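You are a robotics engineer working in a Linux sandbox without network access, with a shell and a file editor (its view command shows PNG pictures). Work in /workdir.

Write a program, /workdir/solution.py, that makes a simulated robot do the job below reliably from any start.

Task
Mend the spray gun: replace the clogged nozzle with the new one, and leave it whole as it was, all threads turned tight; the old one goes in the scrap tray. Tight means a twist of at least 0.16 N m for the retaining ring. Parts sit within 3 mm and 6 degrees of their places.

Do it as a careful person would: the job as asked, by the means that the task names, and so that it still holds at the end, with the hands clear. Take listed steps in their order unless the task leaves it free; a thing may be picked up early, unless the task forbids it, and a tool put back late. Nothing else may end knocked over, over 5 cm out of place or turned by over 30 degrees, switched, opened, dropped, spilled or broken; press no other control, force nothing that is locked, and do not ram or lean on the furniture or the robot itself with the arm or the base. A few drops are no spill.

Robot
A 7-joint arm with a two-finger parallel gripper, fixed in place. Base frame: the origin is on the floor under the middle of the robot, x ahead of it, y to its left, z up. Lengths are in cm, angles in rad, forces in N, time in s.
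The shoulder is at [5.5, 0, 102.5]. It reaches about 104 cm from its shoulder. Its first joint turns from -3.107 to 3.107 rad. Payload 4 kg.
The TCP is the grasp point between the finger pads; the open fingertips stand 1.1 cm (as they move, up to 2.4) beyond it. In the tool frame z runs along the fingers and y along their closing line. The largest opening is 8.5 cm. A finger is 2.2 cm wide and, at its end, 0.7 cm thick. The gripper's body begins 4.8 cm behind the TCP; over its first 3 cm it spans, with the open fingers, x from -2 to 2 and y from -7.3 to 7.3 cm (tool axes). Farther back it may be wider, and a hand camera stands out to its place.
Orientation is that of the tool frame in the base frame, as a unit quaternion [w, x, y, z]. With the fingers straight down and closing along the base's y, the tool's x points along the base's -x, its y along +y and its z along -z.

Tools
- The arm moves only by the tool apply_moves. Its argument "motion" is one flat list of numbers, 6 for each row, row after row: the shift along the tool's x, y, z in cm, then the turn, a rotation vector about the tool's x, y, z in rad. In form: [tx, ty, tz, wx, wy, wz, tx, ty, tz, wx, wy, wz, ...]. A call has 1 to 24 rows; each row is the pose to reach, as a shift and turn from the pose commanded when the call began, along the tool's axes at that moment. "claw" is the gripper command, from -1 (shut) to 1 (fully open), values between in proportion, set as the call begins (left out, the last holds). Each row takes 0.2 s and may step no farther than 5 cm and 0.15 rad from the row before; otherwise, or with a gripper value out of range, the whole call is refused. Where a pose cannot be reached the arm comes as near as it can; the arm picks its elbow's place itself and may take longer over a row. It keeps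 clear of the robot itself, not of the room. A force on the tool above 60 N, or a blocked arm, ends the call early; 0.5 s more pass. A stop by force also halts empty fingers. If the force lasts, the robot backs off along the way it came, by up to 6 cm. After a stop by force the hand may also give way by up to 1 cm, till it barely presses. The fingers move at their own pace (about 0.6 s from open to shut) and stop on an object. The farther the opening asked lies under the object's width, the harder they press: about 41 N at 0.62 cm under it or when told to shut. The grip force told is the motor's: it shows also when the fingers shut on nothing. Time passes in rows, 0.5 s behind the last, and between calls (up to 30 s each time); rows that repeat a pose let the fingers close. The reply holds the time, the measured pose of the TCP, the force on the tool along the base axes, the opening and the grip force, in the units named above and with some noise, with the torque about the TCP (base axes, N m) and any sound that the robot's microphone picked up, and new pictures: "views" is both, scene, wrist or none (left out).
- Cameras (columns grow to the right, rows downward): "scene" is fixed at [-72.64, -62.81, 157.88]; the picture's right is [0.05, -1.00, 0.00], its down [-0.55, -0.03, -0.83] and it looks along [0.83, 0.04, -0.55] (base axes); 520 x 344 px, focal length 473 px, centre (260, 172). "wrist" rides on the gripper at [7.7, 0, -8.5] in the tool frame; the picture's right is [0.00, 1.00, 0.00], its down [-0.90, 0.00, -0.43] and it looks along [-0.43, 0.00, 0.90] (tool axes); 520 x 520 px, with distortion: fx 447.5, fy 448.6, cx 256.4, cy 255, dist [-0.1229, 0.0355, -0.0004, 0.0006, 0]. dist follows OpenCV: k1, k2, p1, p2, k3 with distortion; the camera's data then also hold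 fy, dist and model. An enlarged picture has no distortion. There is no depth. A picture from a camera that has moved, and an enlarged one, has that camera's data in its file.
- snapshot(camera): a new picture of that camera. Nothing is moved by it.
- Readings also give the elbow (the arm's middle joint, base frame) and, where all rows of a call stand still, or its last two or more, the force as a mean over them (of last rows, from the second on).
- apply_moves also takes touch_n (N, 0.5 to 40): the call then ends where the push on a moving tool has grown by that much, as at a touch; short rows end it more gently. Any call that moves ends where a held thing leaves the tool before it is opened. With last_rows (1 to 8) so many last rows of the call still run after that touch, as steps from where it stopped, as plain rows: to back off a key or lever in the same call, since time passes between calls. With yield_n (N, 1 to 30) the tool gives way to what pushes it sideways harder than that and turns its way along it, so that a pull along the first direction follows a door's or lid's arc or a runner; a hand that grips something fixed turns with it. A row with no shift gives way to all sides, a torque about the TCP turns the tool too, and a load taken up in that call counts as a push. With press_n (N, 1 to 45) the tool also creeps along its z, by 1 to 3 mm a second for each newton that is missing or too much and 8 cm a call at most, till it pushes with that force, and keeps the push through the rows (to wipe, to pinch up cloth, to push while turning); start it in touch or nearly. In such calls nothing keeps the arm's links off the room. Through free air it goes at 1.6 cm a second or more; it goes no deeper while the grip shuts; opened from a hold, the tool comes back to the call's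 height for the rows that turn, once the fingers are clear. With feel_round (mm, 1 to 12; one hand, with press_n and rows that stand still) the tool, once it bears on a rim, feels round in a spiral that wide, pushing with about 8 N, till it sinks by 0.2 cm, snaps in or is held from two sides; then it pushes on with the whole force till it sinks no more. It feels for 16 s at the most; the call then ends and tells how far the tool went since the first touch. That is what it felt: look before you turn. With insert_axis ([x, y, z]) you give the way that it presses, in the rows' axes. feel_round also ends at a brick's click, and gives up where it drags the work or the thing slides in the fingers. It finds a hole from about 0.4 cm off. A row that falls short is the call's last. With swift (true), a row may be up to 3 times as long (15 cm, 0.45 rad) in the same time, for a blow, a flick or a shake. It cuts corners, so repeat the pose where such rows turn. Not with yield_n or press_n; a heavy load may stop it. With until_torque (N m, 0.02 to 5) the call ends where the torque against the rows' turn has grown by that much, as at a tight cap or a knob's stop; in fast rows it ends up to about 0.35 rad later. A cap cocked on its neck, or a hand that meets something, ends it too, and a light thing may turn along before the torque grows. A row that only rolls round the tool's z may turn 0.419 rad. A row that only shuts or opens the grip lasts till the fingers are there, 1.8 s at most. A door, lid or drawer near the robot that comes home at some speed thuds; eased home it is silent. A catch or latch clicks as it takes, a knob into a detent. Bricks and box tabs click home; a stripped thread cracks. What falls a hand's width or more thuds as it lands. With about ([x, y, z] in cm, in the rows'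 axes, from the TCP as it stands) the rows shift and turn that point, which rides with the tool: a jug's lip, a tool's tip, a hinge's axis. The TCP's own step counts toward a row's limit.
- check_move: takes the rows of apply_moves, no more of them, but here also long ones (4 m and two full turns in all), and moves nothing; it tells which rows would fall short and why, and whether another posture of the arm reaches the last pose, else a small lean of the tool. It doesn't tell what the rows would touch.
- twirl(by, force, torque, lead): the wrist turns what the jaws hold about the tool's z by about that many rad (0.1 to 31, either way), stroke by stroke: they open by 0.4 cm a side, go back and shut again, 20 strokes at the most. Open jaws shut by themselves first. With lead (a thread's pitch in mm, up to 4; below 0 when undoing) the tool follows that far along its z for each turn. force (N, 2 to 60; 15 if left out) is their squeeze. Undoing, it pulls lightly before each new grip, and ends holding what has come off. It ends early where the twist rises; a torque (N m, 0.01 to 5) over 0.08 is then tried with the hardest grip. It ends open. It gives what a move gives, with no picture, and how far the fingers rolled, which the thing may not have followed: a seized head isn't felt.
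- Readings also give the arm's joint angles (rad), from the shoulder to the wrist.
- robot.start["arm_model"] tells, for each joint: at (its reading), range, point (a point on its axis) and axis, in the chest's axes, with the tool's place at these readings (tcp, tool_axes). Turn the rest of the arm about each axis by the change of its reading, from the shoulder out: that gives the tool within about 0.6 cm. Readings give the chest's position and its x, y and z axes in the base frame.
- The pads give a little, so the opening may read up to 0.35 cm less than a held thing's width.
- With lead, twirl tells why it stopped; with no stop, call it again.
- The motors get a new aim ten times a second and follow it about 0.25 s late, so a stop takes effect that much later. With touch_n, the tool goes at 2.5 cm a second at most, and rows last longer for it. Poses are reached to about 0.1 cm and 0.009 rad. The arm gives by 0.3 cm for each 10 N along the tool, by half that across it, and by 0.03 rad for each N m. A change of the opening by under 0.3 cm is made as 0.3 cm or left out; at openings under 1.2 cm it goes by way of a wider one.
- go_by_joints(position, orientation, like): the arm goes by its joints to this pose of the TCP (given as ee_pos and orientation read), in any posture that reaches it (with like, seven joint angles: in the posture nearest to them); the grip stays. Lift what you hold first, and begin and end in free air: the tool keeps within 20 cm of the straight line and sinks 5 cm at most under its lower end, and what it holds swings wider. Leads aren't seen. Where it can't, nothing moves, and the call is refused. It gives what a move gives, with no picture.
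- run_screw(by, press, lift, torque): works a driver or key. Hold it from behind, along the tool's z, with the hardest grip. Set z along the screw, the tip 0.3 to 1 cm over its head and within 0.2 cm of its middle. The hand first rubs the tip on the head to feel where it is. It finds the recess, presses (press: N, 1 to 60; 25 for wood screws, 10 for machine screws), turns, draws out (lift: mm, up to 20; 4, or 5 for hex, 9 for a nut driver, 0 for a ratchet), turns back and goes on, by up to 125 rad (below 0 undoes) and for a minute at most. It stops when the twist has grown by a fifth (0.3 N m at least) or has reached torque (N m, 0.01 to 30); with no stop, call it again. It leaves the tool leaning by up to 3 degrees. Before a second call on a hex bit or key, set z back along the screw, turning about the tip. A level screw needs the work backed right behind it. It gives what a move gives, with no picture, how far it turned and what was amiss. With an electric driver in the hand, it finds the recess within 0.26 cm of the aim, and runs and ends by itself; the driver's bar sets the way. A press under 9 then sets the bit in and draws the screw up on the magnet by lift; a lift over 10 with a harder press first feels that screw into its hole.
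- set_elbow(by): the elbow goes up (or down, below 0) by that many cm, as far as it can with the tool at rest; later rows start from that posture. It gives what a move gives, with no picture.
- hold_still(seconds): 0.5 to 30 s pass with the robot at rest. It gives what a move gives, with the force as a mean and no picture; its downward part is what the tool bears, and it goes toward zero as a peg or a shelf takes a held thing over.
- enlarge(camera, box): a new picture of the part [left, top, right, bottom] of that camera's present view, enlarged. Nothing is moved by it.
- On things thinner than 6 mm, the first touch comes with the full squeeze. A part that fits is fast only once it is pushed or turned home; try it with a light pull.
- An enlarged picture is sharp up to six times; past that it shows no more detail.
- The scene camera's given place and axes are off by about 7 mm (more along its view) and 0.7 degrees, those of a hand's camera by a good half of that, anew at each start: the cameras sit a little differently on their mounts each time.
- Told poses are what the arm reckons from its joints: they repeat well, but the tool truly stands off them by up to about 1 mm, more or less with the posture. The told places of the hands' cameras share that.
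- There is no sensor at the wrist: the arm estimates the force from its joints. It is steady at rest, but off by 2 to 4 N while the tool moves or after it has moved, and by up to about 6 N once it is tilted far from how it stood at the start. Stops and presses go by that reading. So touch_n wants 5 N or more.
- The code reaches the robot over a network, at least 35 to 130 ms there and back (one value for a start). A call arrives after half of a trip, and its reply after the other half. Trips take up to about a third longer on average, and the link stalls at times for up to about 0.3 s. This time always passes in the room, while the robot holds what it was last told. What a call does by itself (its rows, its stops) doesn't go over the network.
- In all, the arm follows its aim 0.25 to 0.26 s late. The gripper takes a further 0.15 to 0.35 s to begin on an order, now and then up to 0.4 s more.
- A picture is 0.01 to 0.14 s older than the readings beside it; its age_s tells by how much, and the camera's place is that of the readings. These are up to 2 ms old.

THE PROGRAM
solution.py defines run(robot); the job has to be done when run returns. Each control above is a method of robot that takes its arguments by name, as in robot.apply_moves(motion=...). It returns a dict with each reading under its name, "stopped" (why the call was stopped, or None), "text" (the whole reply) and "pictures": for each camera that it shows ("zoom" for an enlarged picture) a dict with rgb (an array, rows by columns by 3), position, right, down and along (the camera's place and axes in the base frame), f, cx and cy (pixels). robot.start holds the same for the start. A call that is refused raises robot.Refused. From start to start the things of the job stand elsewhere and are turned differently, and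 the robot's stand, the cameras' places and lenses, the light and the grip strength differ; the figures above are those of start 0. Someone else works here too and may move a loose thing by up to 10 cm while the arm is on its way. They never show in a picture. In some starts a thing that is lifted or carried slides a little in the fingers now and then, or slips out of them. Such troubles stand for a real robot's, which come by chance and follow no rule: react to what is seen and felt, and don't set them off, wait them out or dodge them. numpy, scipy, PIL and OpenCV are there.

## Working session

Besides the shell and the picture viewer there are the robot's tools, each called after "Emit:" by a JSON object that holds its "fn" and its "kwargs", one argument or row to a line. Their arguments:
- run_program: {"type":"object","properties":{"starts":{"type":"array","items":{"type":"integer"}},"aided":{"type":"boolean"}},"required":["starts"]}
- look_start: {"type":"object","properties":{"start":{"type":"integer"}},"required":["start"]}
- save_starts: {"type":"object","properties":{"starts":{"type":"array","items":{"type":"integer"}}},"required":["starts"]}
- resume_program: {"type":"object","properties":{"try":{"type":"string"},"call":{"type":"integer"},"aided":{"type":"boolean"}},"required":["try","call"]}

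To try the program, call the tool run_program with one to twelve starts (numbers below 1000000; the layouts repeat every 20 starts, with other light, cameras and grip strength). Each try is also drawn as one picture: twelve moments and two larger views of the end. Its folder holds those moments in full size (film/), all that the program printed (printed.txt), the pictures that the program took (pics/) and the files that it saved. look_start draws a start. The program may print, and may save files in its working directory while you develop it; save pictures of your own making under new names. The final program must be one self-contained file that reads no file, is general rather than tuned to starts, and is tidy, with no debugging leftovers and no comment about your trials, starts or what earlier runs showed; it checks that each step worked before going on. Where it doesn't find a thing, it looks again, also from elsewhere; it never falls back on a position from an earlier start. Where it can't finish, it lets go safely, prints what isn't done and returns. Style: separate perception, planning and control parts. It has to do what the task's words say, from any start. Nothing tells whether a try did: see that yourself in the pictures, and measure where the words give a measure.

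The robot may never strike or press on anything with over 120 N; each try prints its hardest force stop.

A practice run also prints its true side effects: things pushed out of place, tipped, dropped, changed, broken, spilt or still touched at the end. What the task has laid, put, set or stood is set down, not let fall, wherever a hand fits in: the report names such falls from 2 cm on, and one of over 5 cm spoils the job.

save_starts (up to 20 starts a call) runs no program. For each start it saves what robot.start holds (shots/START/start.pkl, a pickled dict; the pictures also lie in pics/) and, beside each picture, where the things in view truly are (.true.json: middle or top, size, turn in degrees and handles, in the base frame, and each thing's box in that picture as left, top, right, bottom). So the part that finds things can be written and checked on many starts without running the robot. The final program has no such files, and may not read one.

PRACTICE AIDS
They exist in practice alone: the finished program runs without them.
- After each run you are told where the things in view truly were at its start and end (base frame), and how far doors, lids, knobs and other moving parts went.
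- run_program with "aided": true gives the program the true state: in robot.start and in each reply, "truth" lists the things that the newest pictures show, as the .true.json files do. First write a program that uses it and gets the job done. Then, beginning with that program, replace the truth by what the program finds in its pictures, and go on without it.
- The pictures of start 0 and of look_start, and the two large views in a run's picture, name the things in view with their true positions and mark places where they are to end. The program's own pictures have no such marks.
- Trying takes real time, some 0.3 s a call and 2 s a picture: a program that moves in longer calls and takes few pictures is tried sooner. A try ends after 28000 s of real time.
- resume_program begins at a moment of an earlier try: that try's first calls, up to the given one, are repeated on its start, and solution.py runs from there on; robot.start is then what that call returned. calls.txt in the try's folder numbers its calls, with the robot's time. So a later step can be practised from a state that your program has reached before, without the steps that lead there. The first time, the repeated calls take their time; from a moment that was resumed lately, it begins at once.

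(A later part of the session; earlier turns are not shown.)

View /workdir/runs/042_start3011/film.png

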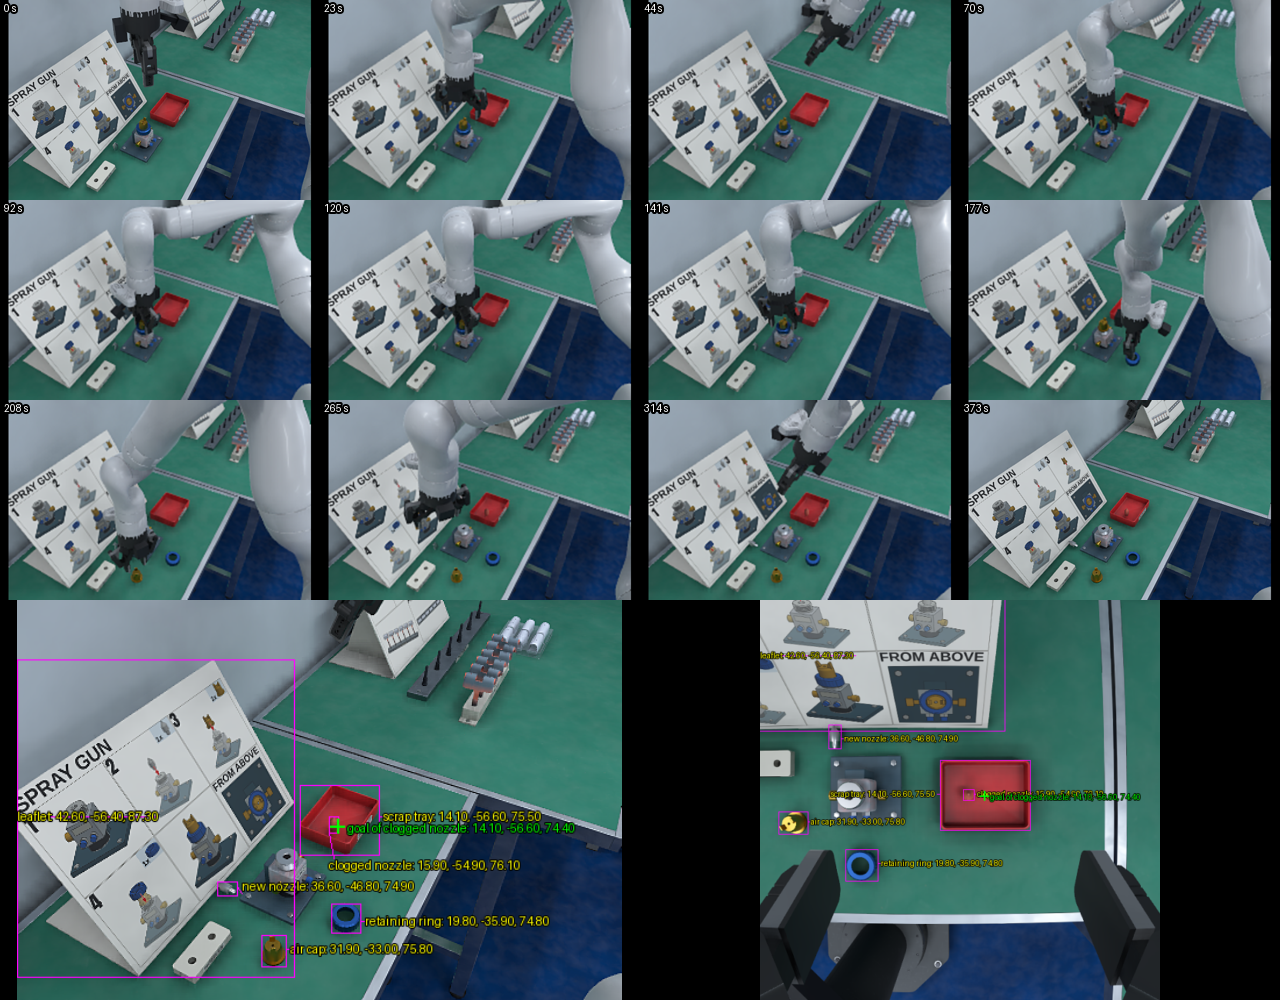

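```bash
cd /workdir && cat src/a_head.py src/c_parts.py src/h_plan.py
```

```text
"""Mend the spray gun: swap the clogged nozzle for the new one and close the gun again.

Lengths are in cm, angles in rad, places in the robot's base frame. The file has four parts:
the models of the parts, perception, planning and control; the job itself comes last.
"""
import contextlib
import itertools
from dataclasses import dataclass
from functools import cached_property

import cv2
import numpy as np
from scipy import ndimage
from scipy.optimize import least_squares
from scipy.spatial.transform import Rotation

UP = np.array([0.0, 0.0, 1.0])


class Trouble(Exception):
    """A step could not be done."""


class Slip(Trouble):
    """A part has left the fingers."""


def unit(v):
    return v / np.linalg.norm(v, axis=-1, keepdims=True)


def wrap(angle, period=2 * np.pi):
    """The equivalent angle nearest to zero."""
    return (angle + period / 2) % period - period / 2


def turn(rotvec):
    return Rotation.from_rotvec(rotvec).as_matrix()


def level(heading):
    """The horizontal unit vector with that heading."""
    return np.array([np.cos(heading), np.sin(heading), 0.0])


def at_height(point, z):
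    return np.array([point[0], point[1], z])


@dataclass(frozen=True)
class Pose:
    """A frame: its origin and its axes, as columns."""
    p: np.ndarray
    R: np.ndarray

    def __matmul__(self, other):
        return Pose(self.apply(other.p), self.R @ other.R)

    def apply(self, points):
        return np.asarray(points, float) @ self.R.T + self.p

    def inverse(self):
        return Pose(-self.R.T @ self.p, self.R.T)

    def shifted(self, shift):
        return Pose(self.p + shift, self.R)

    def turned(self, rotvec, about):
        rotation = turn(rotvec)
        return Pose(about + rotation @ (self.p - about), rotation @ self.R)

    def near(self, other, distance, angle):
        between = self.inverse() @ other
        return np.linalg.norm(between.p) < distance and Rotation.from_matrix(between.R).magnitude() < angle

    @property
    def axis(self):
        return self.R[:, 2]

    @property
    def yaw(self):
        return float(np.arctan2(self.R[1, 0], self.R[0, 0]))

    @property
    def tilt(self):
        return float(np.arccos(np.clip(self.R[2, 2], -1, 1)))

    @property
    def lying(self):
        return self.tilt > 1.1


def upright(point, yaw=0.0):
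    return Pose(np.array(point, float), turn(UP * yaw))


IDENTITY = upright([0, 0, 0])


RING = Shape(skin=[(2.23, 0.0), (2.23, 1.45), (2.06, 1.65)], rims=[(2.06, 1.65), (1.394, 1.65)],
             bore=[(1.85, 0.0), (1.85, 1.25), (1.394, 1.251), (1.394, 1.65)])
CAP = Shape(skin=[(1.72, 0.0), (1.72, 0.39), (1.325, 0.391), (1.325, 2.23), (1.105, 2.7)],
            rims=[(1.72, 0.39), (1.105, 2.7), (0.213, 2.7)], horn=(0.622, 0.935, 1.174, 0.393, 2.7, 3.556))
NOZZLE = Shape(skin=[(0.455, 0.0), (0.455, 1.0), (0.802, 1.06), (0.802, 2.365), (0.225, 3.17), (0.161, 3.477)],
               rims=[(0.455, 0.0), (0.802, 1.06), (0.161, 3.477)])

# The gun's frame has its origin in the middle of the neck's top face, on which the cap sits.
NECK = Shape(skin=[(1.788, -1.24), (1.788, -0.19), (1.68, 0.0)], rims=[(1.68, 0.0), (0.634, 0.0)])
HEAD = Shape(skin=[(2.23, -0.91), (2.23, 0.51), (2.06, 0.71), (1.325, 0.711), (1.325, 2.23), (1.105, 2.7)],
             rims=[(2.06, 0.71), (1.394, 0.71), (1.105, 2.7), (0.213, 2.7)], horn=CAP.horn)
NECK_HEIGHT = 8.6    # of that face above the bench
RING_DROP = 0.93     # of the tight ring's foot below that face
RING_START = 0.5     # of the loose ring's foot, as it rests on the start of the thread
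RING_LIP = 1.4       # above the ring's foot
NOZZLE_DROP = 1.06   # of the seated nozzle's foot
THREAD_LEAD = 0.15
PLATE_REACH, PLATE_HEIGHT = 8.5, 1.2    # of the plate that the gun is bolted to

BRASS, BLUE, RED, GREEN = (44, 20), (217, 17), (2, 16), (152, 28)    # hue and its leeway, in degrees
SURE = 0.5    # the share of a shape's edges that a picture has to bear out


@dataclass(eq=False)
class Part:
    """A loose part: what it is like, and what is known of where it is."""
    name: str
    shape: Shape
    width: float               # across which it is gripped,
    band: tuple                # between these heights above its foot
    drop: float                # of its foot below the neck's top, when it is put on the gun
    entry: float               # the height above that at which it has to be lined up
    tint: tuple = None
    toppled: float = None      # its tilt on its side, if a fall is apt to leave it so
    sure: float = SURE
    pose: Pose = None          # where it was last
    found: bool = False        # whether it is taken to be there still
    upset: bool = False        # whether it may have fallen

    @cached_property
    def hull(self):
        return post(np.zeros(3), self.shape.radius, self.shape.height)

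    @property
    def middle(self):
        return self.pose.apply(self.shape.middle)

    def span(self, held):
        """How wide it is between the fingers, with that pose in the tool's frame."""
        return self.shape.height if endwise(held) else self.width

    def lies_at(self, pose):
        """Notes the outcome of looking for the part: its pose, or None."""
        self.found = pose is not None
        self.upset |= not self.found and self.pose is not None
        self.pose = pose or self.pose


def endwise(held):
    """Whether a part with that pose in the tool's frame has its two ends toward the fingers."""
    return abs(held.axis[1]) > 0.9


def gun_parts():
    """The ring, the cap, the clogged nozzle, and the new one, which mirrors what is round it."""
    nozzle = dict(shape=NOZZLE, width=1.6, band=(1.4, 2.36), drop=NOZZLE_DROP, entry=1.5, toppled=np.pi / 2)
    return (Part("retaining ring", RING, width=4.46, band=(0.35, 1.45), drop=RING_START, entry=3.2, tint=BLUE),
            Part("air cap", CAP, width=2.65, band=(0.85, 2.23), drop=0.0, entry=2.9, tint=BRASS, toppled=1.77),
            Part("clogged nozzle", tint=RED, **nozzle), Part("new nozzle", sure=0.4, **nozzle))


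class Hand:
    """The gripper at some opening, as boxes in the tool's frame."""
    PAD = 1.1                            # half the width of a finger
    CAMERA = np.array([7.7, 0.0, -8.5])
    CAMERA_PITCH = 0.445                 # of the tool, for the camera to look straight down
    PITCHES = (-0.82, 1.06)              # between which the hand's body stays above its fingertips

    def __init__(self, opening):
        self.tip = np.interp(opening, [1.6, 2.7, 4.4, 6.0, 8.5], [2.4, 2.35, 2.2, 1.9, 1.1])
        gap, tip = opening / 2, self.tip
        finger = np.array([[[-self.PAD, gap, tip - 4.0], [self.PAD, gap + 0.75, tip]],
                           [[-self.PAD, gap, tip - 4.0], [self.PAD, gap + 1.6, tip - 0.8]],
                           [[-1.6, gap, -4.8], [1.6, gap + 2.8, tip - 2.6]]])
        self.fingers = np.concatenate([finger, np.sort(finger * [1, -1, 1], axis=1)])
        self.boxes = np.concatenate([self.fingers, [[[-2.0, -5.0 - gap / 2, -4.8], [2.0, 5.0 + gap / 2, -2.6]],
                                                    [[-2.0, -7.3, -7.8], [2.0, 7.3, -4.8]],
                                                    [[-6.5, -4.8, -16.0], [10.3, 4.8, -7.2]],
                                                    [[-4.8, -4.8, -36.0], [8.0, 4.8, -16.0]]]])


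def box_distance(points, boxes):
    """How far each point lies from the nearest of the boxes."""
    points = points[..., None, :]
    outside = np.maximum(np.maximum(boxes[:, 0] - points, points - boxes[:, 1]), 0)
    return np.sqrt((outside ** 2).sum(axis=-1).min(axis=-1))


def post(foot, radius, height):
    """Points on an upright cylinder."""
    angles = np.linspace(0, 2 * np.pi, int(12 * radius) + 4, endpoint=False)
    rings = [(radius, z) for z in np.linspace(0, height, int(height / 0.6) + 2)]
    rings += [(r, height) for r in np.arange(0, radius, 0.6)]
    return foot + np.array([r * level(angle) + z * UP for r, z in rings for angle in angles])


# ======================================================================================
# Planning
# ======================================================================================

HOVER = 4.5        # above a grip or a seat, for the last look
PLAY = 1.4         # by which the fingers open wider than a part
OVERLOOK = 39.0    # the camera's height over the mat for a survey; the hand is then above everything
HEADINGS = np.radians(np.arange(0, 360, 10))


def pointing(heading, pitch=0.0):
    """The tool's axes: fingers down, the camera's side toward heading, the fingers pitched toward that side."""
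    return np.column_stack([level(heading), level(heading - np.pi / 2), -UP]) @ turn([0, pitch, 0])


def heading_of(pose):
    return np.arctan2(pose.R[0, 1], -pose.R[1, 1])


def pitch_of(pose):
    return np.arctan2(pose.R[2, 0], -pose.R[2, 2])


class Reach:
    """Which poses the arm can take, and the way from one to another."""
    MOST_ROLL, MOST_BEND = 2.55, 1.95    # of the last two joints

    def __init__(self, start):
        model = start["arm_model"]
        points = np.array(model["point"], float)
        shoulder = at_height(points[0], points[1, 2])
        self.shoulder = shoulder + start["chest position"]
        links = np.diff([shoulder, points[3], points[5], model["tcp"]], axis=0)
        self.upper_arm, self.forearm, self.hand = np.linalg.norm(links, axis=1)

    def bearing(self, point):
        return np.arctan2(*(point - self.shoulder)[1::-1])

    def roll(self, pose):
        """How far the hand is turned from having its camera on the far side."""
        return wrap(heading_of(pose) - self.bearing(pose.p))

    def elbow(self, pose):
        """Where the elbow is at its highest with the tool at that pose; None if the pose is too near or too far."""
        wrist = pose.p - self.hand * pose.axis - self.shoulder
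        span, out = np.linalg.norm(wrist), unit(wrist)
        if not 27 < span < self.upper_arm + self.forearm - 1.2:
            return None
        along = (span ** 2 + self.upper_arm ** 2 - self.forearm ** 2) / (2 * span)
        return self.shoulder + along * out + np.sqrt(self.upper_arm ** 2 - along ** 2) * unit(UP - out[2] * out)

    def allows(self, pose):
        """Whether the arm takes the pose with its wrist bent downward and its last two joints clear of their ends."""
        elbow = self.elbow(pose)
        if elbow is None or abs(self.roll(pose)) > self.MOST_ROLL:
            return False
        forearm = unit(pose.p - self.hand * pose.axis - elbow)
        under = unit(forearm[2] * forearm - UP)
        ahead, down, aside = np.array([forearm, under, np.cross(forearm, under)]) @ pose.axis
        return ahead > np.cos(self.MOST_BEND) and down > 0.22 and abs(aside) < 1.8 * down

    def path(self, a, b, step, swing):
        """Poses from a to b, no more than step and swing apart, with the hand rolling the way that it can."""
        spin = wrap(self.bearing(b.p) - self.bearing(a.p)) + self.roll(b) - self.roll(a)
        lean = Rotation.from_matrix(a.R.T @ turn(-spin * UP) @ b.R).as_rotvec()
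        count = int(max(np.linalg.norm(b.p - a.p) / step, (abs(spin) + np.linalg.norm(lean)) / swing)) + 1
        return [Pose(a.p + share * (b.p - a.p), turn(share * spin * UP) @ a.R @ turn(share * lean))
                for share in np.arange(1, count + 1) / count]

    def along(self, waypoints, step, swing):
        return [pose for leg in zip(waypoints, waypoints[1:]) for pose in self.path(*leg, step, swing)]

    def way(self, a, b):
        """Waypoints from a to b; the fingers point straight down in between if the arm can't go there directly."""
        def faults(waypoints):
            poses = self.along(waypoints, 3.0, 0.2)
            return sum(5 * (self.elbow(pose) is None) + (not self.allows(pose)) for pose in poses)

        def down(end, share):
            return Pose(a.p + share * (b.p - a.p), pointing(heading_of(end)))

        detours = ([a, down(a, first), down(b, last), b] for first in (0.0, 0.5) for last in (1.0, 0.5))
        return min([[a, b], *detours], key=faults) if faults([a, b]) else [a, b]


def hand_boxes(opening, part=None, held=None):
    """The hand's boxes, with one more round the part that it holds."""
    boxes = Hand(opening).boxes
    if part is None:
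        return boxes
    surface = held.apply(part.hull)
    return np.concatenate([boxes, [[surface.min(axis=0), surface.max(axis=0)]]])


def clearance(pose, boxes, obstacles, enough, rises=(0.0,)):
    """How near the boxes come to the obstacles with the tool at these heights over that pose, up to enough."""
    for rise in rises:
        points = pose.shifted(rise * UP).inverse().apply(obstacles)
        near = ((points > boxes[:, 0].min(axis=0) - enough) & (points < boxes[:, 1].max(axis=0) + enough)).all(axis=1)
        enough = box_distance(points[near], boxes).min(initial=enough)
    return enough


def grip_on(part, pose, heading, pitch=0.0, offset=0.0):
    """The tool's pose for gripping a standing or leaning part by its band, offset along the pads from their middle."""
    low, high = part.band
    axes = turn(np.cross(UP, pose.axis) / np.sinc(pose.tilt / np.pi)) @ pointing(heading, pitch)
    overlap = ((high - low) / 2 - Hand.PAD * abs(np.sin(pitch)) - offset * np.sin(pitch)) / np.cos(pitch)
    contact = np.array([offset, 0, Hand(part.width).tip - overlap])
    return Pose(pose.apply((low + high) / 2 * UP) - axes @ contact, axes)


def grip_on_lying(part, pose, side, slant, askew=0.0):
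    """The tool's pose for gripping a lying part, the fingers slanted toward its foot and clear of any flange there.

    side is 1 to have the camera over the part's foot, and -1 to have it over its top.
    """
    shape, top = part.shape, np.arctan2(*pose.axis[1::-1])
    axes = pointing(top + askew + np.pi * (side > 0), side * slant)
    tip = Hand(part.width).tip
    pads = np.array(list(itertools.product((-Hand.PAD, Hand.PAD), (-part.width / 2, part.width / 2),
                                           (tip, tip - 1.5 * shape.radius)))) @ axes.T
    ground = pose.apply(shape.middle)[2] - shape.depth(pose.tilt)
    over_foot = at_height(pose.p, ground + 0.2 - pads[:, 2].min())
    flange = shape.skin[shape.skin[:, 0] > part.width / 2 + 0.1, 1].max(initial=0.0)
    along = (flange + 0.35 - ((over_foot + pads - pose.p) @ pose.axis).min()) / (level(top) @ pose.axis)
    return Pose(over_foot + along * level(top), axes)


def grip_on_ends(part, side, offset):
    """The tool's pose for gripping a lying part by its two ends; an offset sets and leans the hand to one side."""
    pitch = 0.17 * offset
    axes = pointing(np.arctan2(*part.pose.axis[1::-1]) + side * np.pi / 2, pitch)
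    overlap = part.shape.radius - 0.2 - (Hand.PAD + abs(offset)) * abs(np.sin(pitch))
    return Pose(part.middle - axes @ [offset, 0, Hand(part.shape.height).tip - overlap], axes)


def squared_up(part, held):
    """The part's pose in the tool's frame once the jaws have set it true to their pads."""
    axis = unit(held.axis * ([0, 1, 0] if endwise(held) else [1, 0, 1]))
    return held.turned(np.cross(held.axis, axis), held.apply(part.shape.middle))


def standing_on(spot):
    """The ways to stand a part on the spot, each with its penalty."""
    return [(0.0, upright(spot, yaw)) for yaw in HEADINGS]


def lying_on(spot, part, held):
    """The poses in which the held part can be laid on the spot."""
    pitch = 0.0 if endwise(held) else wrap(np.arctan2(held.axis[2], held.axis[0]), np.pi)
    attitudes = [pointing(heading, pitch) @ held.R for heading in HEADINGS]
    return [Pose(spot + part.shape.radius * UP - axes @ part.shape.middle, axes) for axes in attitudes]


def slanted_grips(part, pose):
    """Grips on a lying part after which the hand can stand it up, each with its penalty."""
    return [(0.0, grip_on_lying(part, pose, 1, part.toppled - 0.73)),
            (0.5, grip_on_lying(part, pose, -1, part.toppled - 0.88))]


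def hand_is_above(pose):
    """Whether the hand's body is above its fingertips with the tool at that pose."""
    return Hand.PITCHES[0] < pitch_of(pose) < Hand.PITCHES[1] and abs(pose.R[2, 1]) < 0.75


def search_pattern(count):
    """Level shifts that cover a disc evenly, from its middle outward."""
    return [0.07 * np.sqrt(k) * level(2.4 * k) for k in range(count)]


class Planner:
    """Chooses grips, places and routes that the arm can reach and that keep it off the obstacles."""

    def __init__(self, reach):
        self.reach = reach

    def workable(self, pose):
        return hand_is_above(pose) and all(self.reach.allows(pose.shifted(rise * UP)) for rise in (0, HOVER))

    def best(self, options, width, obstacles):
        """Of (penalty, pose), the workable pose with the most room for the least penalty, or None; and its room.

        The room is that of the whole way down to the pose, with the fingers open round something of that width.
        """
        best, least, boxes = (None, 0.0), np.inf, hand_boxes(width + PLAY)
        for penalty, pose in sorted(options, key=lambda option: option[0]):
            if penalty >= least:
                break
            if self.workable(pose):
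                room = clearance(pose, boxes, obstacles, 2.0, np.arange(0, 10, 1.5))
                cost = penalty + 2.0 - room + 6 * max(0.6 - room, 0)
                if cost < least and room > 0.15:
                    best, least = (pose, room), cost
        return best

    def grip(self, part, obstacles, liked_heading, goals):
        """The tool's pose for taking the part, if possible so that it can be brought to one of the goals; or None."""
        if part.pose.lying:
            return self.grip_lying(part, obstacles)
        options = [(0.25 * abs(wrap(swing)) + 3 * abs(pitch) + 1.5 * abs(offset),
                    grip_on(part, part.pose, liked_heading + swing, pitch, offset))
                   for swing in HEADINGS for pitch in (0, -0.12, 0.12, -0.25, 0.25) for offset in (0, -0.4, 0.4)]
        carries = [goal @ part.pose.inverse() for goal in goals or [part.pose]]
        options = [(penalty + 10 * abs(pose.R[2, 1]) + 6 * (not any(self.workable(c @ pose) for c in carries)), pose)
                   for penalty, pose in options]
        return self.best(options, part.width, obstacles)[0]

    def grip_lying(self, part, obstacles):
        """The tool's pose for taking a lying part by its sides, or a nozzle along a wall by its ends; or None."""
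        by_sides = slanted_grips(part, part.pose) + [
            (2.5 + abs(slant) + 4 * abs(askew), grip_on_lying(part, part.pose, side, slant, askew))
            for side in (-1, 1) for slant in (0, -0.3, 0.3, 0.6) for askew in (0, -0.25, 0.25, -0.45, 0.45)]
        by_ends = [(abs(offset), grip_on_ends(part, side, offset))
                   for side in (-1, 1) for offset in (0, -0.4, 0.4, -0.75, 0.75) if part.shape is NOZZLE]
        return self.best(by_sides, part.width, obstacles)[0] or self.best(by_ends, part.shape.height, obstacles)[0]

    def placing(self, part, held, options, obstacles, liked_roll):
        """Of (penalty, pose of the part), the best to bring the held part to with room to let go; or None."""
        tools = [(penalty, pose @ held.inverse()) for penalty, pose in options]
        tool, room = self.best([(penalty + 0.3 * abs(self.reach.roll(tool) - liked_roll), tool)
                                for penalty, tool in tools], part.span(held), obstacles)
        return tool @ held if room > 0.8 else None

    def setting_down(self, part, held, spots, obstacles, liked_roll):
        """The held part's pose on the first of the spots that will do, or None.

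        It is stood if the grip allows that; else it is laid so that a slanted grip can take it next,
        if possible with some leeway in how it comes to lie.
        """
        def handy(pose, spot, leeway):
            return all(self.best(slanted_grips(part, pose.turned(askew * UP, spot)), part.width, obstacles)[1] > 1.0
                       for askew in {0.0, -leeway, leeway})

        spots = spots[:700:1 + min(len(spots) // 100, 6)]
        stood = (standing_on(spot) for spot in spots if hand_is_above(held.inverse()))
        laid = ([(0.0, pose) for pose in lying_on(spot, part, held) if handy(pose, spot, leeway)]
                for leeway in (0.2, 0.0) for spot in spots)
        return next(filter(None, (self.placing(part, held, options, obstacles, liked_roll)
                                  for options in itertools.chain(stood, laid))), None)

    def route(self, here, goal, boxes, obstacles, ceiling):
        """Waypoints up, over and down to the goal, as low as the obstacles allow; or None."""
        def raised(pose):
            poses = [pose.shifted(rise * UP) for rise in np.arange(0, max(ceiling - pose.p[2], 0) + 1, 2.0)]
            return poses[:1] + [pose for pose in poses[1:] if self.reach.allows(pose)]

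        best, most = None, 0.2
        for a, b in sorted(itertools.product(raised(here), raised(goal)),
                           key=lambda ends: sorted((end.p[2] for end in ends), reverse=True)):
            waypoints, room = self.reach.way(a, b), 1.5
            for pose in self.reach.along(waypoints, 1.5, 0.15):
                room = clearance(pose, boxes, obstacles, room)
                if room <= most:
                    break
            if room > most:
                best, most = waypoints + [goal], room
            if most >= 1.5:
                break
        return best

    def overlook(self, point, across):
        """The tool's pose from which the camera looks straight down on that point of the mat, or None."""
        bearing = self.reach.bearing(point)
        for heading in (bearing + wrap(across - bearing, np.pi), bearing):
            for pitch in Hand.CAMERA_PITCH + np.array([0.0, 0.2, 0.4]):
                axes = pointing(heading, pitch)
                back = level(heading) * np.tan(pitch - Hand.CAMERA_PITCH)
                pose = Pose(point + OVERLOOK * (UP - back) - axes @ Hand.CAMERA, axes)
                if self.reach.allows(pose):
                    return pose
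        return None

    def round_head(self, gun):
        """Poses from which the camera sees the gun's head from many sides and distances."""
        head, poses = gun.apply(HEAD.middle), []
        for roll, pitch, distance in ((0.0, 0.0, 11.5), (1.7, 0.0, 7.5), (1.2, 0.4, 6.5),
                                      (-1.0, 0.0, 5.5), (-2.4, -0.35, 7.0), (-2.2, 0.0, 5.5)):
            axes = pointing(self.reach.bearing(head) + roll, pitch)
            poses.append(Pose(head - distance * axes[:, 2], axes))
        return [pose for pose in poses if self.reach.allows(pose)]


def ranked_spots(chart, room, least, enough, near):
    """Cells with at least that room, the best first: roomy, and close to the point near."""
    cells, room = chart.cells[::4, ::4], room[::4, ::4]
    cost = chart.distance(near)[::4, ::4] - 2.0 * np.minimum(room, enough)
    return cells[room >= least][np.argsort(cost[room >= least])]


def parking_spots(chart, part, others, gun):
    """Places on the bare mat where the part may stand, away from the other parts."""
    room = chart.depth(chart.mat)
    for other in others:
        room = np.minimum(room, chart.distance(other.middle) - other.shape.radius - 2.0)
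    return ranked_spots(chart, room, part.shape.radius + 1.5, part.shape.radius + 4.5, gun.p)


def tray_spots(chart, gun):
    return ranked_spots(chart, chart.depth(chart.tray), 2.8, 4.5, gun.p) + chart.TRAY_FLOOR * UP
```

```bash
cd /workdir && cat src/j_job.py
```

```text
# ======================================================================================
# The job
# ======================================================================================

class Job:
    TRIES = 30           # for each part on each of its ways,
    SETBACKS = 5         # and how many in a row may fail otherwise than by a slip
    ROLL = -0.8          # of the hand, when it works at the gun
    STROKE = np.pi       # of the hand on the ring
    TIGHT = 0.35         # N m; the ring needs 0.16, and the reading is rough

    def __init__(self, robot):
        self.reach = Reach(robot.start)
        self.planner = Planner(self.reach)
        self.arm = Arm(robot, self.reach)
        self.eyes = Eyes(robot, self.arm)
        self.ring, self.cap, self.old, self.new = self.parts = gun_parts()
        self.gun = self.chart = None
        self.fixtures = np.zeros((0, 3))
        self.load = self.held = None    # the part in the fingers, and its pose in the tool's frame

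    # ---- getting about ---------------------------------------------------------------

    @property
    def mat(self):
        return self.gun.p[2] - NECK_HEIGHT

    def on_gun(self, part):
        return np.linalg.norm((part.middle - self.gun.p)[:2]) < 1.0

    def on_bench(self):
        """The parts that are known to be on the bench."""
        return [part for part in self.parts if part.found and not self.on_gun(part)]

    def obstacles(self, wanted=None):
        """Points on all that is in the hand's way; if the wanted part is on the gun, the gun's head is not."""
        if wanted and self.on_gun(wanted):
            parts, fixed = self.on_bench(), [self.fixtures]
        else:
            parts = [part for part in self.parts if part.found and part is not wanted]
            fixed = [self.fixtures, post(self.gun.p - 1.2 * UP, NECK.radius, 1.2)]
        return np.concatenate(fixed + [part.pose.apply(part.hull) for part in parts])

    def check(self, arrived=True):
        """Raises if the load is gone or the last move was stopped."""
        if self.load and not self.arm.grips(self.load.span(self.held)):
            raise Slip(f"the {self.load.name} slipped out of the fingers")
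        if not arrived:
            raise Trouble(f"the arm was stopped: {self.arm.reading['stopped'] or 'it fell short'}")

    def travel(self, goal, opening=None):
        """Goes over the obstacles to the goal; an empty hand takes that opening once it is up."""
        arm = self.arm
        arm.raise_elbow()
        opening = arm.opening if self.load or opening is None else opening
        boxes = np.concatenate([hand_boxes(arm.opening, self.load, self.held), hand_boxes(opening)])
        route = self.planner.route(arm.aim, goal, boxes, self.obstacles(), self.mat + 32)
        if route is None:
            raise Trouble("there is no clear way for the hand")
        for before, waypoint in zip([arm.aim] + route, route):
            if not waypoint.near(before, 0.01, 0.001):
                self.check(arm.move(waypoint))
            if abs(opening - arm.opening) > 0.3:
                arm.open_to(opening)
        arm.settle(0.2)
        self.check()

    def rise(self, by=HOVER):
        self.check(self.arm.move(self.arm.aim.shifted(by * UP), 1.5))

    def overlook(self, station):
        """Brings the camera over the mat, that far along the bench from the gun; tells whether it can."""
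        point = at_height(self.gun.p, self.mat) + station * level(self.gun.yaw)
        pose = self.planner.overlook(point, self.gun.yaw + np.pi / 2)
        if pose is not None:
            self.travel(pose, Arm.WIDEST)
        return pose is not None

    # ---- finding things --------------------------------------------------------------

    def find_gun(self):
        """Finds the gun from afar, then from above."""
        start = self.arm.pose
        for swing in (0.0, 0.5, -0.5, 1.0, -1.0):
            if swing:
                self.arm.move(start.turned(swing * UP, self.reach.shoulder))
            self.gun = self.eyes.gun_in_sight("scene") or self.eyes.gun_in_sight("wrist")
            if self.gun:
                break
        else:
            raise Trouble("the spray gun is nowhere to be seen")
        for station in (0, 10, -10):
            gun = self.overlook(station) and self.eyes.gun_in_sight("wrist")
            if gun:
                self.gun = gun
                return self.measure_gun()
        raise Trouble("the spray gun is not where it seemed to be")

    def sight_head(self):
        """Looks at the gun's head from many sides; returns the sightings."""
        sightings = []
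        for pose in self.planner.round_head(self.gun):
            self.travel(pose)
            sightings.append(self.eyes.sight_head(self.gun))
        return list(filter(None, sightings))

    def measure_gun(self):
        """Measures the gun's head, and the wrist camera's seat, from close by."""
        sightings = self.sight_head()
        if len(sightings) < 3:
            raise Trouble("the gun's head could not be measured")
        self.gun = self.eyes.calibrate(sightings)
        for part, drop in ((self.ring, RING_DROP), (self.cap, 0.0), (self.old, NOZZLE_DROP)):
            part.lies_at(self.gun.shifted(-drop * UP))
        self.chart_bench([])

    def chart_bench(self, views):
        """Notes the obstacles: the gun's body, and what else the views show apart from the loose parts."""
        foot = at_height(self.gun.p, self.mat)
        self.fixtures = np.concatenate([post(foot, 4.4, NECK_HEIGHT - 2.5), post(foot, 2.6, NECK_HEIGHT - 1.2)])
        if views:
            across = level(self.gun.yaw + np.pi / 2)
            self.chart = Chart(views, foot, across * np.sign(across @ (self.reach.shoulder - foot)))
            points = self.chart.obstacles(self.on_bench())
            points[np.linalg.norm((points - foot)[:, :2], axis=1) < PLATE_REACH, 2] = self.mat + PLATE_HEIGHT
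            self.fixtures = np.concatenate([self.fixtures, points])

    def survey(self, wanted=None):
        """Charts the bench afresh and looks for the wanted part; looks farther afield if it or the tray is missing."""
        views = []
        for stations in ((14, 0, -14), (-26, -7, 7, 26)):
            for station in stations:
                if self.overlook(station):
                    views.append(self.eyes.look())
                    if wanted and not wanted.found:
                        wanted.lies_at(self.spot(wanted, views[-1]))
            self.chart_bench(views)
            if self.chart and self.chart.tray.any() and (wanted is None or wanted.found):
                return
        raise Trouble(f"the {wanted.name if wanted and not wanted.found else 'scrap tray'} is nowhere to be seen")

    def spot(self, part, view):
        """The part's pose, if a close look bears out one of the places that the view suggests; else None."""
        points = part_guesses(view, part, self.mat)
        if part.pose is not None:
            points = sorted((point for point in points if np.linalg.norm((point - part.middle)[:2]) < 20),
                            key=lambda point: np.linalg.norm(point - part.middle))
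        places = [upright(at_height(point, self.mat), part.pose.yaw if part.pose else 0.0) for point in points[:4]]
        if part.pose is not None and view.shows(view.pixels(part.middle), 30):
            places.append(part.pose)
        return next(filter(None, (self.eyes.locate(part, place, 1.5) for place in places)), None)

    # ---- taking parts ----------------------------------------------------------------

    def take(self, part, goals):
        """Gets the part upright into the fingers; a part that lies is stood up on the mat first."""
        for _ in range(12):
            if self.load is None:
                if not part.found:
                    self.survey(part)
                self.pick(part, goals)
            elif self.held.axis[2] > -0.85:
                self.park()
            else:
                return
        raise Trouble(f"the {part.name} could not be taken")

    def pick(self, part, goals):
        """Grips and lifts the part if a last look from just above shows it where it was; else notes where it is."""
        grip = self.planner.grip(part, self.obstacles(wanted=part), self.gun_heading(self.ROLL), goals)
        if grip is None:
            for other in self.on_bench():
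                if other.width > part.width and np.linalg.norm(other.middle - part.middle) < 6.5:
                    return self.carry(other, self.park)
            part.lies_at(None)
            raise Trouble(f"the {part.name} is out of reach")
        width = part.span(grip.inverse() @ part.pose)
        self.travel(grip.shifted(HOVER * UP), width + PLAY)
        expected, threaded = part.pose, part is self.ring and self.on_gun(part)
        if part.upset or not threaded:
            part.lies_at(self.eyes.locate(part, expected, 1.5))
        shift = part.pose.p - expected.p
        if not part.found or np.linalg.norm(shift) > 0.6 or np.linalg.norm(part.pose.axis - expected.axis) > 0.12:
            return
        if threaded:
            self.unscrew_ring()
        else:
            self.arm.move(grip.shifted(shift + HOVER * UP))
            self.arm.settle(0.1)
            if not self.arm.feel_to(grip.shifted(shift)):
                self.rise(0.3)
            if abs(self.arm.pose.p[2] - grip.p[2] - shift[2]) > 0.4 or not self.arm.close_on(width):
                part.lies_at(None)
                raise Trouble(f"the fingers missed the {part.name}")
        self.load, self.held, part.found = part, squared_up(part, self.arm.pose.inverse() @ part.pose), False
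        self.check(self.arm.feel_to(self.arm.aim.shifted(HOVER * UP), force=20))

    def gun_heading(self, roll):
        return self.reach.bearing(self.gun.p) + roll

    # ---- leaving parts ---------------------------------------------------------------

    def hold_over(self, target):
        """Brings the load over the target pose, seeing how it sits in the fingers; returns the tool's pose there."""
        for _ in range(3):
            self.travel((target @ self.held.inverse()).shifted(HOVER * UP))
            before, seen = self.held, self.eyes.in_hand(self.load, self.held)
            self.held = seen or before
            if seen and seen.near(before, 0.3, 0.1):
                break
        tool = target @ self.held.inverse()
        self.check(self.arm.move(tool.shifted(HOVER * UP)))
        return tool

    def line_up(self, tool, entry):
        """Lowers the load to that height over the tool's pose and lines it up; tells whether it is still free."""
        free = self.arm.feel_to(tool.shifted(entry * UP))
        if free:
            self.arm.settle(0.06)
        return free

    def steer_ring(self, tool, shift):
        """Lowers the ring round the cap's horns, centred by sight but for the shift; tells whether it is still free."""
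        arm = self.arm
        for height in (self.ring.entry, 2.5, 2.05):
            if not arm.feel_to(Pose(at_height(arm.aim.p, tool.p[2] + height), tool.R), step=0.25):
                return False
            off = self.eyes.through_ring(arm.pose @ self.held, self.cap.pose)
            if not arm.feel_to(arm.aim.shifted(off + shift - 0.2 * UP), step=0.1):
                return False
        return True

    def lower(self, tool, free):
        """If the load is free, lowers it till it bears on something; returns how far above the tool's pose it ends."""
        arm = self.arm
        for height, step in ((0.4, 0.2), (-0.6, 0.1)):
            free = free and arm.feel_to(Pose(at_height(arm.aim.p, tool.p[2] + height), arm.aim.R), step)
        self.check()
        return arm.pose.p[2] - tool.p[2]

    def release(self):
        part, self.load = self.load, None
        pose = self.arm.pose @ self.held
        part.lies_at(pose if pose.lying else upright(pose.p, pose.yaw))
        part.upset = pose.lying
        self.arm.open_to(part.span(self.held) + PLAY)
        self.rise()

    def set_down(self, spots, ground):
        """Puts the load on one of the spots, after seeing that the ground there is still of that kind."""
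        part = self.load
        target = self.planner.setting_down(part, self.held, spots, self.obstacles(), self.reach.roll(self.arm.pose))
        if target is None:
            raise Trouble(f"there is no room for the {part.name}")
        tool = self.hold_over(target)
        spot = at_height(target.apply(part.shape.middle), spots[0][2])
        boxes = np.concatenate([Hand(self.arm.opening).fingers, hand_boxes(self.arm.opening, part, self.held)[-1:]])
        if (not self.eyes.ground_is(ground, spot, part.shape.radius + 1.2, boxes)
                or abs(self.lower(tool, self.line_up(tool, 1.0))) > 0.55):
            raise Trouble(f"the place for the {part.name} is not as it was")
        self.release()
        part.pose = part.pose.shifted((target.p[2] - part.pose.p[2]) * UP)

    def park(self):
        self.set_down(parking_spots(self.chart, self.load, self.on_bench(), self.gun), bare_mat)

    def scrap(self):
        self.set_down(tray_spots(self.chart, self.gun), tray_red)

    def seat(self, options):
        """Lowers the load onto the gun, in the best of these poses; where it catches, tries close by."""
        part = self.load
        target = self.planner.placing(part, self.held, options, np.zeros((0, 3)), self.ROLL)
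        if target is None:
            raise Trouble(f"the {part.name} cannot be held over the gun")
        for shift in search_pattern(20):
            tool = self.hold_over(target.shifted(shift))
            free = self.steer_ring(tool, shift / 2) if part is self.ring else self.line_up(tool, part.entry)
            height = self.lower(tool, free)
            if height < 0.3:
                return target
            self.rise(HOVER - height)
        raise Trouble(f"the {part.name} does not go home")

    def fit(self, options):
        """Puts the nozzle or the cap on the gun, lets go, and sees that it sits right."""
        part, target = self.load, self.seat(options)
        self.release()
        part.lies_at(self.eyes.locate(part, target, 0.6))
        if not part.found or not part.pose.near(target, 0.22, 0.04):
            raise Trouble(f"the {part.name} does not sit right")

    # ---- the ring's thread -----------------------------------------------------------

    def grip_ring(self, roll, squeeze):
        """Opens the fingers, turns the hand to this roll and grips the ring on the gun."""
        self.arm.open_to(self.ring.width + PLAY)
        grip = grip_on(self.ring, self.ring.pose, self.gun_heading(roll))
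        if self.arm.aim.p[2] > grip.p[2] + 1.0:
            self.travel(grip.shifted(HOVER * UP))
            self.check(self.arm.feel_to(grip))
        else:
            self.check(self.arm.move(grip))
        self.arm.settle(0.1)
        if not self.arm.close_on(self.ring.width, squeeze):
            self.ring.upset = True
            raise Trouble("the fingers missed the retaining ring")

    def turn_ring(self, angle, **options):
        """Turns the gripped ring anticlockwise along its thread; tells whether it went all the way."""
        before = heading_of(self.arm.pose)
        through = self.arm.roll(angle, THREAD_LEAD * angle / (2 * np.pi), **options)
        turned = angle / 2 + wrap(heading_of(self.arm.pose) - before - angle / 2)
        height = max(self.ring.pose.p[2] + THREAD_LEAD * turned / (2 * np.pi), self.gun.p[2] - RING_DROP)
        self.ring.pose = upright(at_height(self.gun.p, height))
        return through

    def unscrew_ring(self):
        """Undoes the ring stroke by stroke, till a light pull lifts it; ends gripping it."""
        for _ in range(14):
            self.grip_ring(-self.STROKE / 2, 0.7)
            self.check(self.turn_ring(self.STROKE))
            if self.pull_ring():
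                return
        raise Trouble("the retaining ring does not come off")

    def pull_ring(self):
        """Pulls lightly at the gripped ring; tells whether it comes along."""
        before = self.arm.pose.p[2]
        for least in (0.12, 0.4):
            self.arm.move(self.arm.aim.shifted(0.35 * UP))
            risen = self.arm.pose.p[2] - before
            if risen < least:
                return False
        self.ring.pose = self.ring.pose.shifted(risen * UP)
        return True

    def screw_ring(self):
        """Puts the held ring over the cap, runs it down its thread till the twist rises, and tightens it."""
        self.seat(standing_on(self.cap.pose.p - RING_START * UP))
        self.load, self.ring.upset = None, False
        self.ring.lies_at(upright(self.gun.p - RING_START * UP))
        for _ in range(20):
            self.grip_ring(self.STROKE / 2, 0.4)
            if not self.turn_ring(-self.STROKE, swing=0.15, until_torque=0.2) and self.tighten_ring():
                if self.ring.pose.p[2] > self.gun.p[2] - RING_DROP + 0.1:
                    raise Trouble("the retaining ring jams on its way down")
                return self.rise()
        raise Trouble("the retaining ring does not come tight")

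    def tighten_ring(self):
        """Turns the ring on in small steps, and lets go; tells whether it was tight by then.

        The twist's reading drifts as the arm moves, so what counts is how far it falls as the fingers open.
        """
        self.arm.open_to(self.ring.width + 0.6)
        slack = self.arm.twist
        self.arm.close_on(self.ring.width)
        for _ in range(16):
            if self.arm.twist - slack < self.TIGHT + 0.1:
                self.turn_ring(-0.03)
        loaded = self.arm.twist
        self.arm.open_to(self.ring.width + PLAY)
        return loaded - self.arm.twist > self.TIGHT

    # ---- mishaps ---------------------------------------------------------------------

    def back_off(self):
        """Gets the hand clear after a mishap, and notes where a load that is gone will have come down."""
        part = self.load
        if part and not self.arm.grips(part.span(self.held)):
            last = self.arm.pose @ self.held
            self.load, part.upset = None, True
            part.found = np.linalg.norm((last.p - self.gun.p)[:2]) < 6.0
            part.pose = upright(self.gun.p - part.drop * UP if part.found else at_height(last.p, self.mat), last.yaw)
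        if self.load is None and self.arm.closed:
            self.arm.open_to(self.arm.opening + PLAY + 0.7)
        self.arm.feel_to(self.arm.aim.shifted(HOVER * UP), force=20)

    def let_go(self):
        """Gives up: sets down what is still held, and takes the hand away."""
        with contextlib.suppress(Trouble):
            self.back_off()
            if self.load:
                self.park()
        if self.load:
            self.arm.feel_to(self.arm.aim.shifted((self.mat - self.arm.aim.p[2]) * UP))
            self.arm.open_to(self.arm.opening + PLAY)
        self.arm.feel_to(self.arm.aim.shifted(2 * HOVER * UP), force=20)

    # ---- the steps -------------------------------------------------------------------

    def carry(self, part, deliver, goals=()):
        """Takes the part, so that it can be brought to one of the goals, and delivers it.

        After a mishap it looks afresh and starts over; if that doesn't help, it sets the part down for a new grip.
        """
        setbacks = 0
        for attempt in range(self.TRIES):
            try:
                if attempt:
                    self.back_off()
                    self.survey(None if self.load else part)
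                if self.load and setbacks == 2:
                    self.park()
                self.take(part, goals)
                return deliver()
            except Trouble as trouble:
                print(f"Mishap: {trouble}.")
                setbacks = 0 if isinstance(trouble, Slip) else setbacks + 1
                if setbacks == self.SETBACKS:
                    break
        raise Trouble(f"the {part.name} could not be brought to its place")

    def scrap_old_nozzle(self):
        """Sets the clogged nozzle in the tray; if it slips in there and can't be taken again, it stays."""
        goals = [pose for spot in tray_spots(self.chart, self.gun)[:1] for _, pose in standing_on(spot)[::3]]
        try:
            self.carry(self.old, self.scrap, goals)
        except Trouble:
            if self.load or not self.chart.nozzle_in_tray:
                raise
            self.back_off()

    def fit_new_nozzle(self):
        self.carry(self.new, lambda: self.fit(standing_on(self.gun.p - NOZZLE_DROP * UP)))

    def close_gun(self):
        """Puts the cap on as it stood and the ring over it; does so again if the head then looks wrong."""
        cap_poses = [(0.0, self.gun), (3.0, upright(self.gun.p, self.gun.yaw + np.pi))]
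        for attempt in range(3):
            if attempt:
                self.carry(self.ring, self.park)
            self.carry(self.cap, lambda: self.fit(cap_poses), [self.gun])
            self.carry(self.ring, self.screw_ring)
            if self.head_is_right():
                return self.rise(8)
        raise Trouble("the gun's head does not sit right")

    def head_is_right(self):
        """Whether the cap and the ring are seen to stand as they stood at first."""
        offs = [self.gun.inverse() @ pose for _, pose in self.sight_head()]
        if len(offs) < 3:
            return False
        x, y, yaw = np.median([[*off.p[:2], wrap(off.yaw, np.pi)] for off in offs], axis=0)
        return np.hypot(x, y) < 0.25 and abs(yaw) < 0.07

    def steps(self):
        return [("find the gun", self.find_gun),
                ("find the new nozzle and the scrap tray", lambda: self.survey(self.new)),
                ("take the retaining ring off", lambda: self.carry(self.ring, self.park)),
                ("take the air cap off", lambda: self.carry(self.cap, self.park)),
                ("put the clogged nozzle in the scrap tray", self.scrap_old_nozzle),
                ("fit the new nozzle", self.fit_new_nozzle),
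                ("put the air cap back and tighten the ring", self.close_gun)]


def run(robot):
    job = Job(robot)
    steps = job.steps()
    try:
        while steps:
            steps[0][1]()
            steps.pop(0)
        print("Done: the gun has its new nozzle and is tight; the clogged nozzle is in the scrap tray.")
    except (Trouble, robot.Refused) as trouble:
        print(f"Stopped: {trouble}. Not done: {'; '.join(name for name, _ in steps)}.")
        with contextlib.suppress(robot.Refused):
            job.let_go()
```

```bash
cd /workdir && cat src/f_chart.py; ls runs/042_start3011/pics | tail -30; wc -l runs/042_start3011/calls.txt; cat w/xcase.py | head -60
```

```text
# ---- the bench from above ------------------------------------------------------------

def disc(radius):
    rows, columns = np.indices((2 * int(radius) + 1,) * 2) - int(radius)
    return (np.hypot(rows, columns) <= radius).astype(np.uint8)


def bare_mat(view):
    """Which pixels show the mat's green, in light or in shadow."""
    smooth = cv2.GaussianBlur(view.rgb, (0, 0), 1.0)
    green = tinted(smooth, GREEN, 0.25)
    purity = np.log(smooth + 8.0) @ [-0.7, 1.0, -0.3]
    return green & (purity > 0.65 * np.median(purity[green])) if green.any() else green


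def nozzle_red(view):
    """Which pixels show the clogged nozzle's red. Where there is much red, most is the tray's, which is cooler."""
    smooth = cv2.GaussianBlur(view.rgb, (0, 0), 1.2)
    red, hue = tinted(smooth, RED), wrap(hsv(smooth)[0], 360)
    if red.mean() > 0.01:
        red &= hue > np.median(hue[red]) + 4.0
    return cv2.morphologyEx(red.astype(np.uint8), cv2.MORPH_OPEN, disc(2)) > 0


def tray_red(view):
    return tinted(view.rgb, RED)


def broad(mask, side):
    """The part of the mask that squares with this side fit into."""
    covered = np.zeros(mask.shape, bool)
    offsets = np.moveaxis(np.indices((2 * int(side) + 1,) * 2) - int(side), 0, -1)
    for angle in np.arange(6) * np.pi / 12:
        square = (abs(offsets @ turn(UP * angle)[:2, :2]).max(axis=-1) <= side / 2).astype(np.uint8)
        covered |= cv2.morphologyEx(mask.astype(np.uint8), cv2.MORPH_OPEN, square) > 0
    return covered


def specks(view, z):
    """The middles, as pixels, of small things on a mat at height z."""
    scale = view.focal[0] / (view.camera.p[2] - z)
    other = ~bare_mat(view)
    near_broad = cv2.dilate(broad(other, 2.2 * scale).astype(np.uint8), disc(0.25 * scale)) > 0
    small = other & ~near_broad
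    joined = cv2.dilate(small.astype(np.uint8), disc(0.4 * scale)) > 0
    middles = []
    for patch in patches(joined, 1):
        core = patch[small[patch[:, 1], patch[:, 0]]]
        if 0.04 < len(core) / scale ** 2 < 6 and np.ptp(core, axis=0).max() < 4.5 * scale:
            middles.append(core.mean(axis=0))
    return middles


class Chart:
    """What lies where round a point on the mat, as these views from above show it; front points to the robot's side."""
    CELL, REACH = 0.25, 48.0
    TRAY_HEIGHT, TRAY_FLOOR = 3.0, 0.4

    def __init__(self, views, centre, front):
        steps = np.arange(-self.REACH, self.REACH, self.CELL)
        self.cells = centre + np.stack(np.meshgrid(steps, steps, [0.0]), axis=-1)[:, :, 0]
        self.mat = self._seen(views, bare_mat, 0.0)
        forward = (self.cells - centre) @ front
        abreast = self.mat & (abs((self.cells - centre) @ np.cross(front, UP)) < 15)
        self.bench = forward < (np.percentile(forward[abreast], 99) if abreast.any() else np.inf)
        self.tray = self._nearest_tray(self._seen(views, tray_red, self.TRAY_HEIGHT),
                                       self._seen(views, bare_mat, self.TRAY_HEIGHT), centre)
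        scrap = self._seen(views, nozzle_red, self.TRAY_FLOOR + NOZZLE.radius) & (self.depth(self.tray) > 0.8)
        self.nozzle_in_tray = scrap.sum() * self.CELL ** 2 > 0.7

    def _seen(self, views, classify, height):
        """The cells that, at this height above the mat, belong to a class in any of the views."""
        seen = np.zeros(self.cells.shape[:2], bool)
        for view in views:
            seen |= sample(classify(view).astype(np.float32), view.pixels(self.cells + height * UP)) > 0.5
        return seen

    def _nearest_tray(self, red, mat, centre):
        solid = broad(ndimage.binary_fill_holes(red & ~mat), 5.0 / self.CELL)
        tray = np.zeros_like(solid)
        found = patches(solid, 60 / self.CELL ** 2)
        if found:
            columns, rows = min(found, key=lambda patch: np.linalg.norm(
                self.cells[patch[:, 1], patch[:, 0]].mean(axis=0) - centre)).T
            tray[rows, columns] = True
        return tray

    def depth(self, mask):
        """How far within the mask each cell lies."""
        return ndimage.distance_transform_edt(mask) * self.CELL

    def distance(self, point):
        return np.linalg.norm((self.cells - point)[..., :2], axis=-1)

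    def obstacles(self, parts):
        """Points on a roof over the tray and the bigger things, but for these parts: the broader, the taller."""
        things = broad(~self.mat & self.bench, 2.2 / self.CELL)
        near_tray = self.depth(~self.tray) < 1.0
        height = np.minimum(1.5 + 2.2 * self.depth(things & ~near_tray), 28.0)
        height[self.tray] = np.where(self.depth(self.tray) < 1.2, self.TRAY_HEIGHT, self.TRAY_FLOOR)[self.tray]
        for part in parts:
            things &= self.distance(part.middle) > part.shape.radius + 1.2
        thinned = np.zeros_like(things)
        thinned[::2, ::2] = True
        chosen = (things & ~near_tray | self.tray) & thinned
        return self.cells[chosen] + height[chosen, None] * UP
207_zoom.json
207_zoom.png
209_wrist.json
209_wrist.png
211_wrist.json
211_wrist.png
215_wrist.json
215_wrist.png
216_zoom.json
216_zoom.png
218_wrist.json
218_wrist.png
220_wrist.json
220_wrist.png
223_wrist.json
223_wrist.png
224_zoom.json
224_zoom.png
227_wrist.json
227_wrist.png
229_wrist.json
229_wrist.png
232_wrist.json
232_wrist.png
233_zoom.json
233_zoom.png
235_wrist.json
235_wrist.png
237_wrist.json
237_wrist.png
203 runs/042_start3011/calls.txt
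from loop import *
def one(r):
    job=setup(r); rng=np.random.default_rng(1); out=[]; n=0
    for part in (job.new,)*12+(job.cap,)*6:
        keep=part.pose; part.found=False
        spots=parking_spots(job.chart,part,job.on_bench(),job.gun); sp=spots[rng.integers(0,min(200,len(spots)))]
        m=sp+UP*part.shape.depth(part.toppled)
        part.lies_at(upright(m-part.shape.middle,rng.uniform(0,6)).turned(part.toppled*level(rng.uniform(0,6.28)),m))
        ob=job.obstacles(part)
        if job.planner.grip(part,ob,0,()) is None:
            front=level(job.gun.yaw+np.pi/2); front*=np.sign(front@(job.reach.shoulder-job.gun.p)); side=np.cross(UP,front); d=m-job.gun.p
            b=hand_boxes(part.width+PLAY); why=[]
            for s in (-1,1):
                p=grip_on_lying(part,part.pose,s,0); why.append((job.planner.workable(p),[i for i in range(len(b)) if clearance(p,b[i:i+1],ob,2,np.arange(0,10,1.5))<0.16]))
            out.append(f"{r[-3:]} {part.name} front {d@front:.0f} side {d@side:.0f} dir {np.degrees(np.arctan2(part.pose.axis@side,part.pose.axis@front)):.0f} {why}")
        part.lies_at(keep)
    return out
if __name__=='__main__':
    with Pool(2) as p:
        for x in p.map(one,sorted(glob.glob('/workdir/runs/03[48]_*'))):
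            for l in x: print(l)
```

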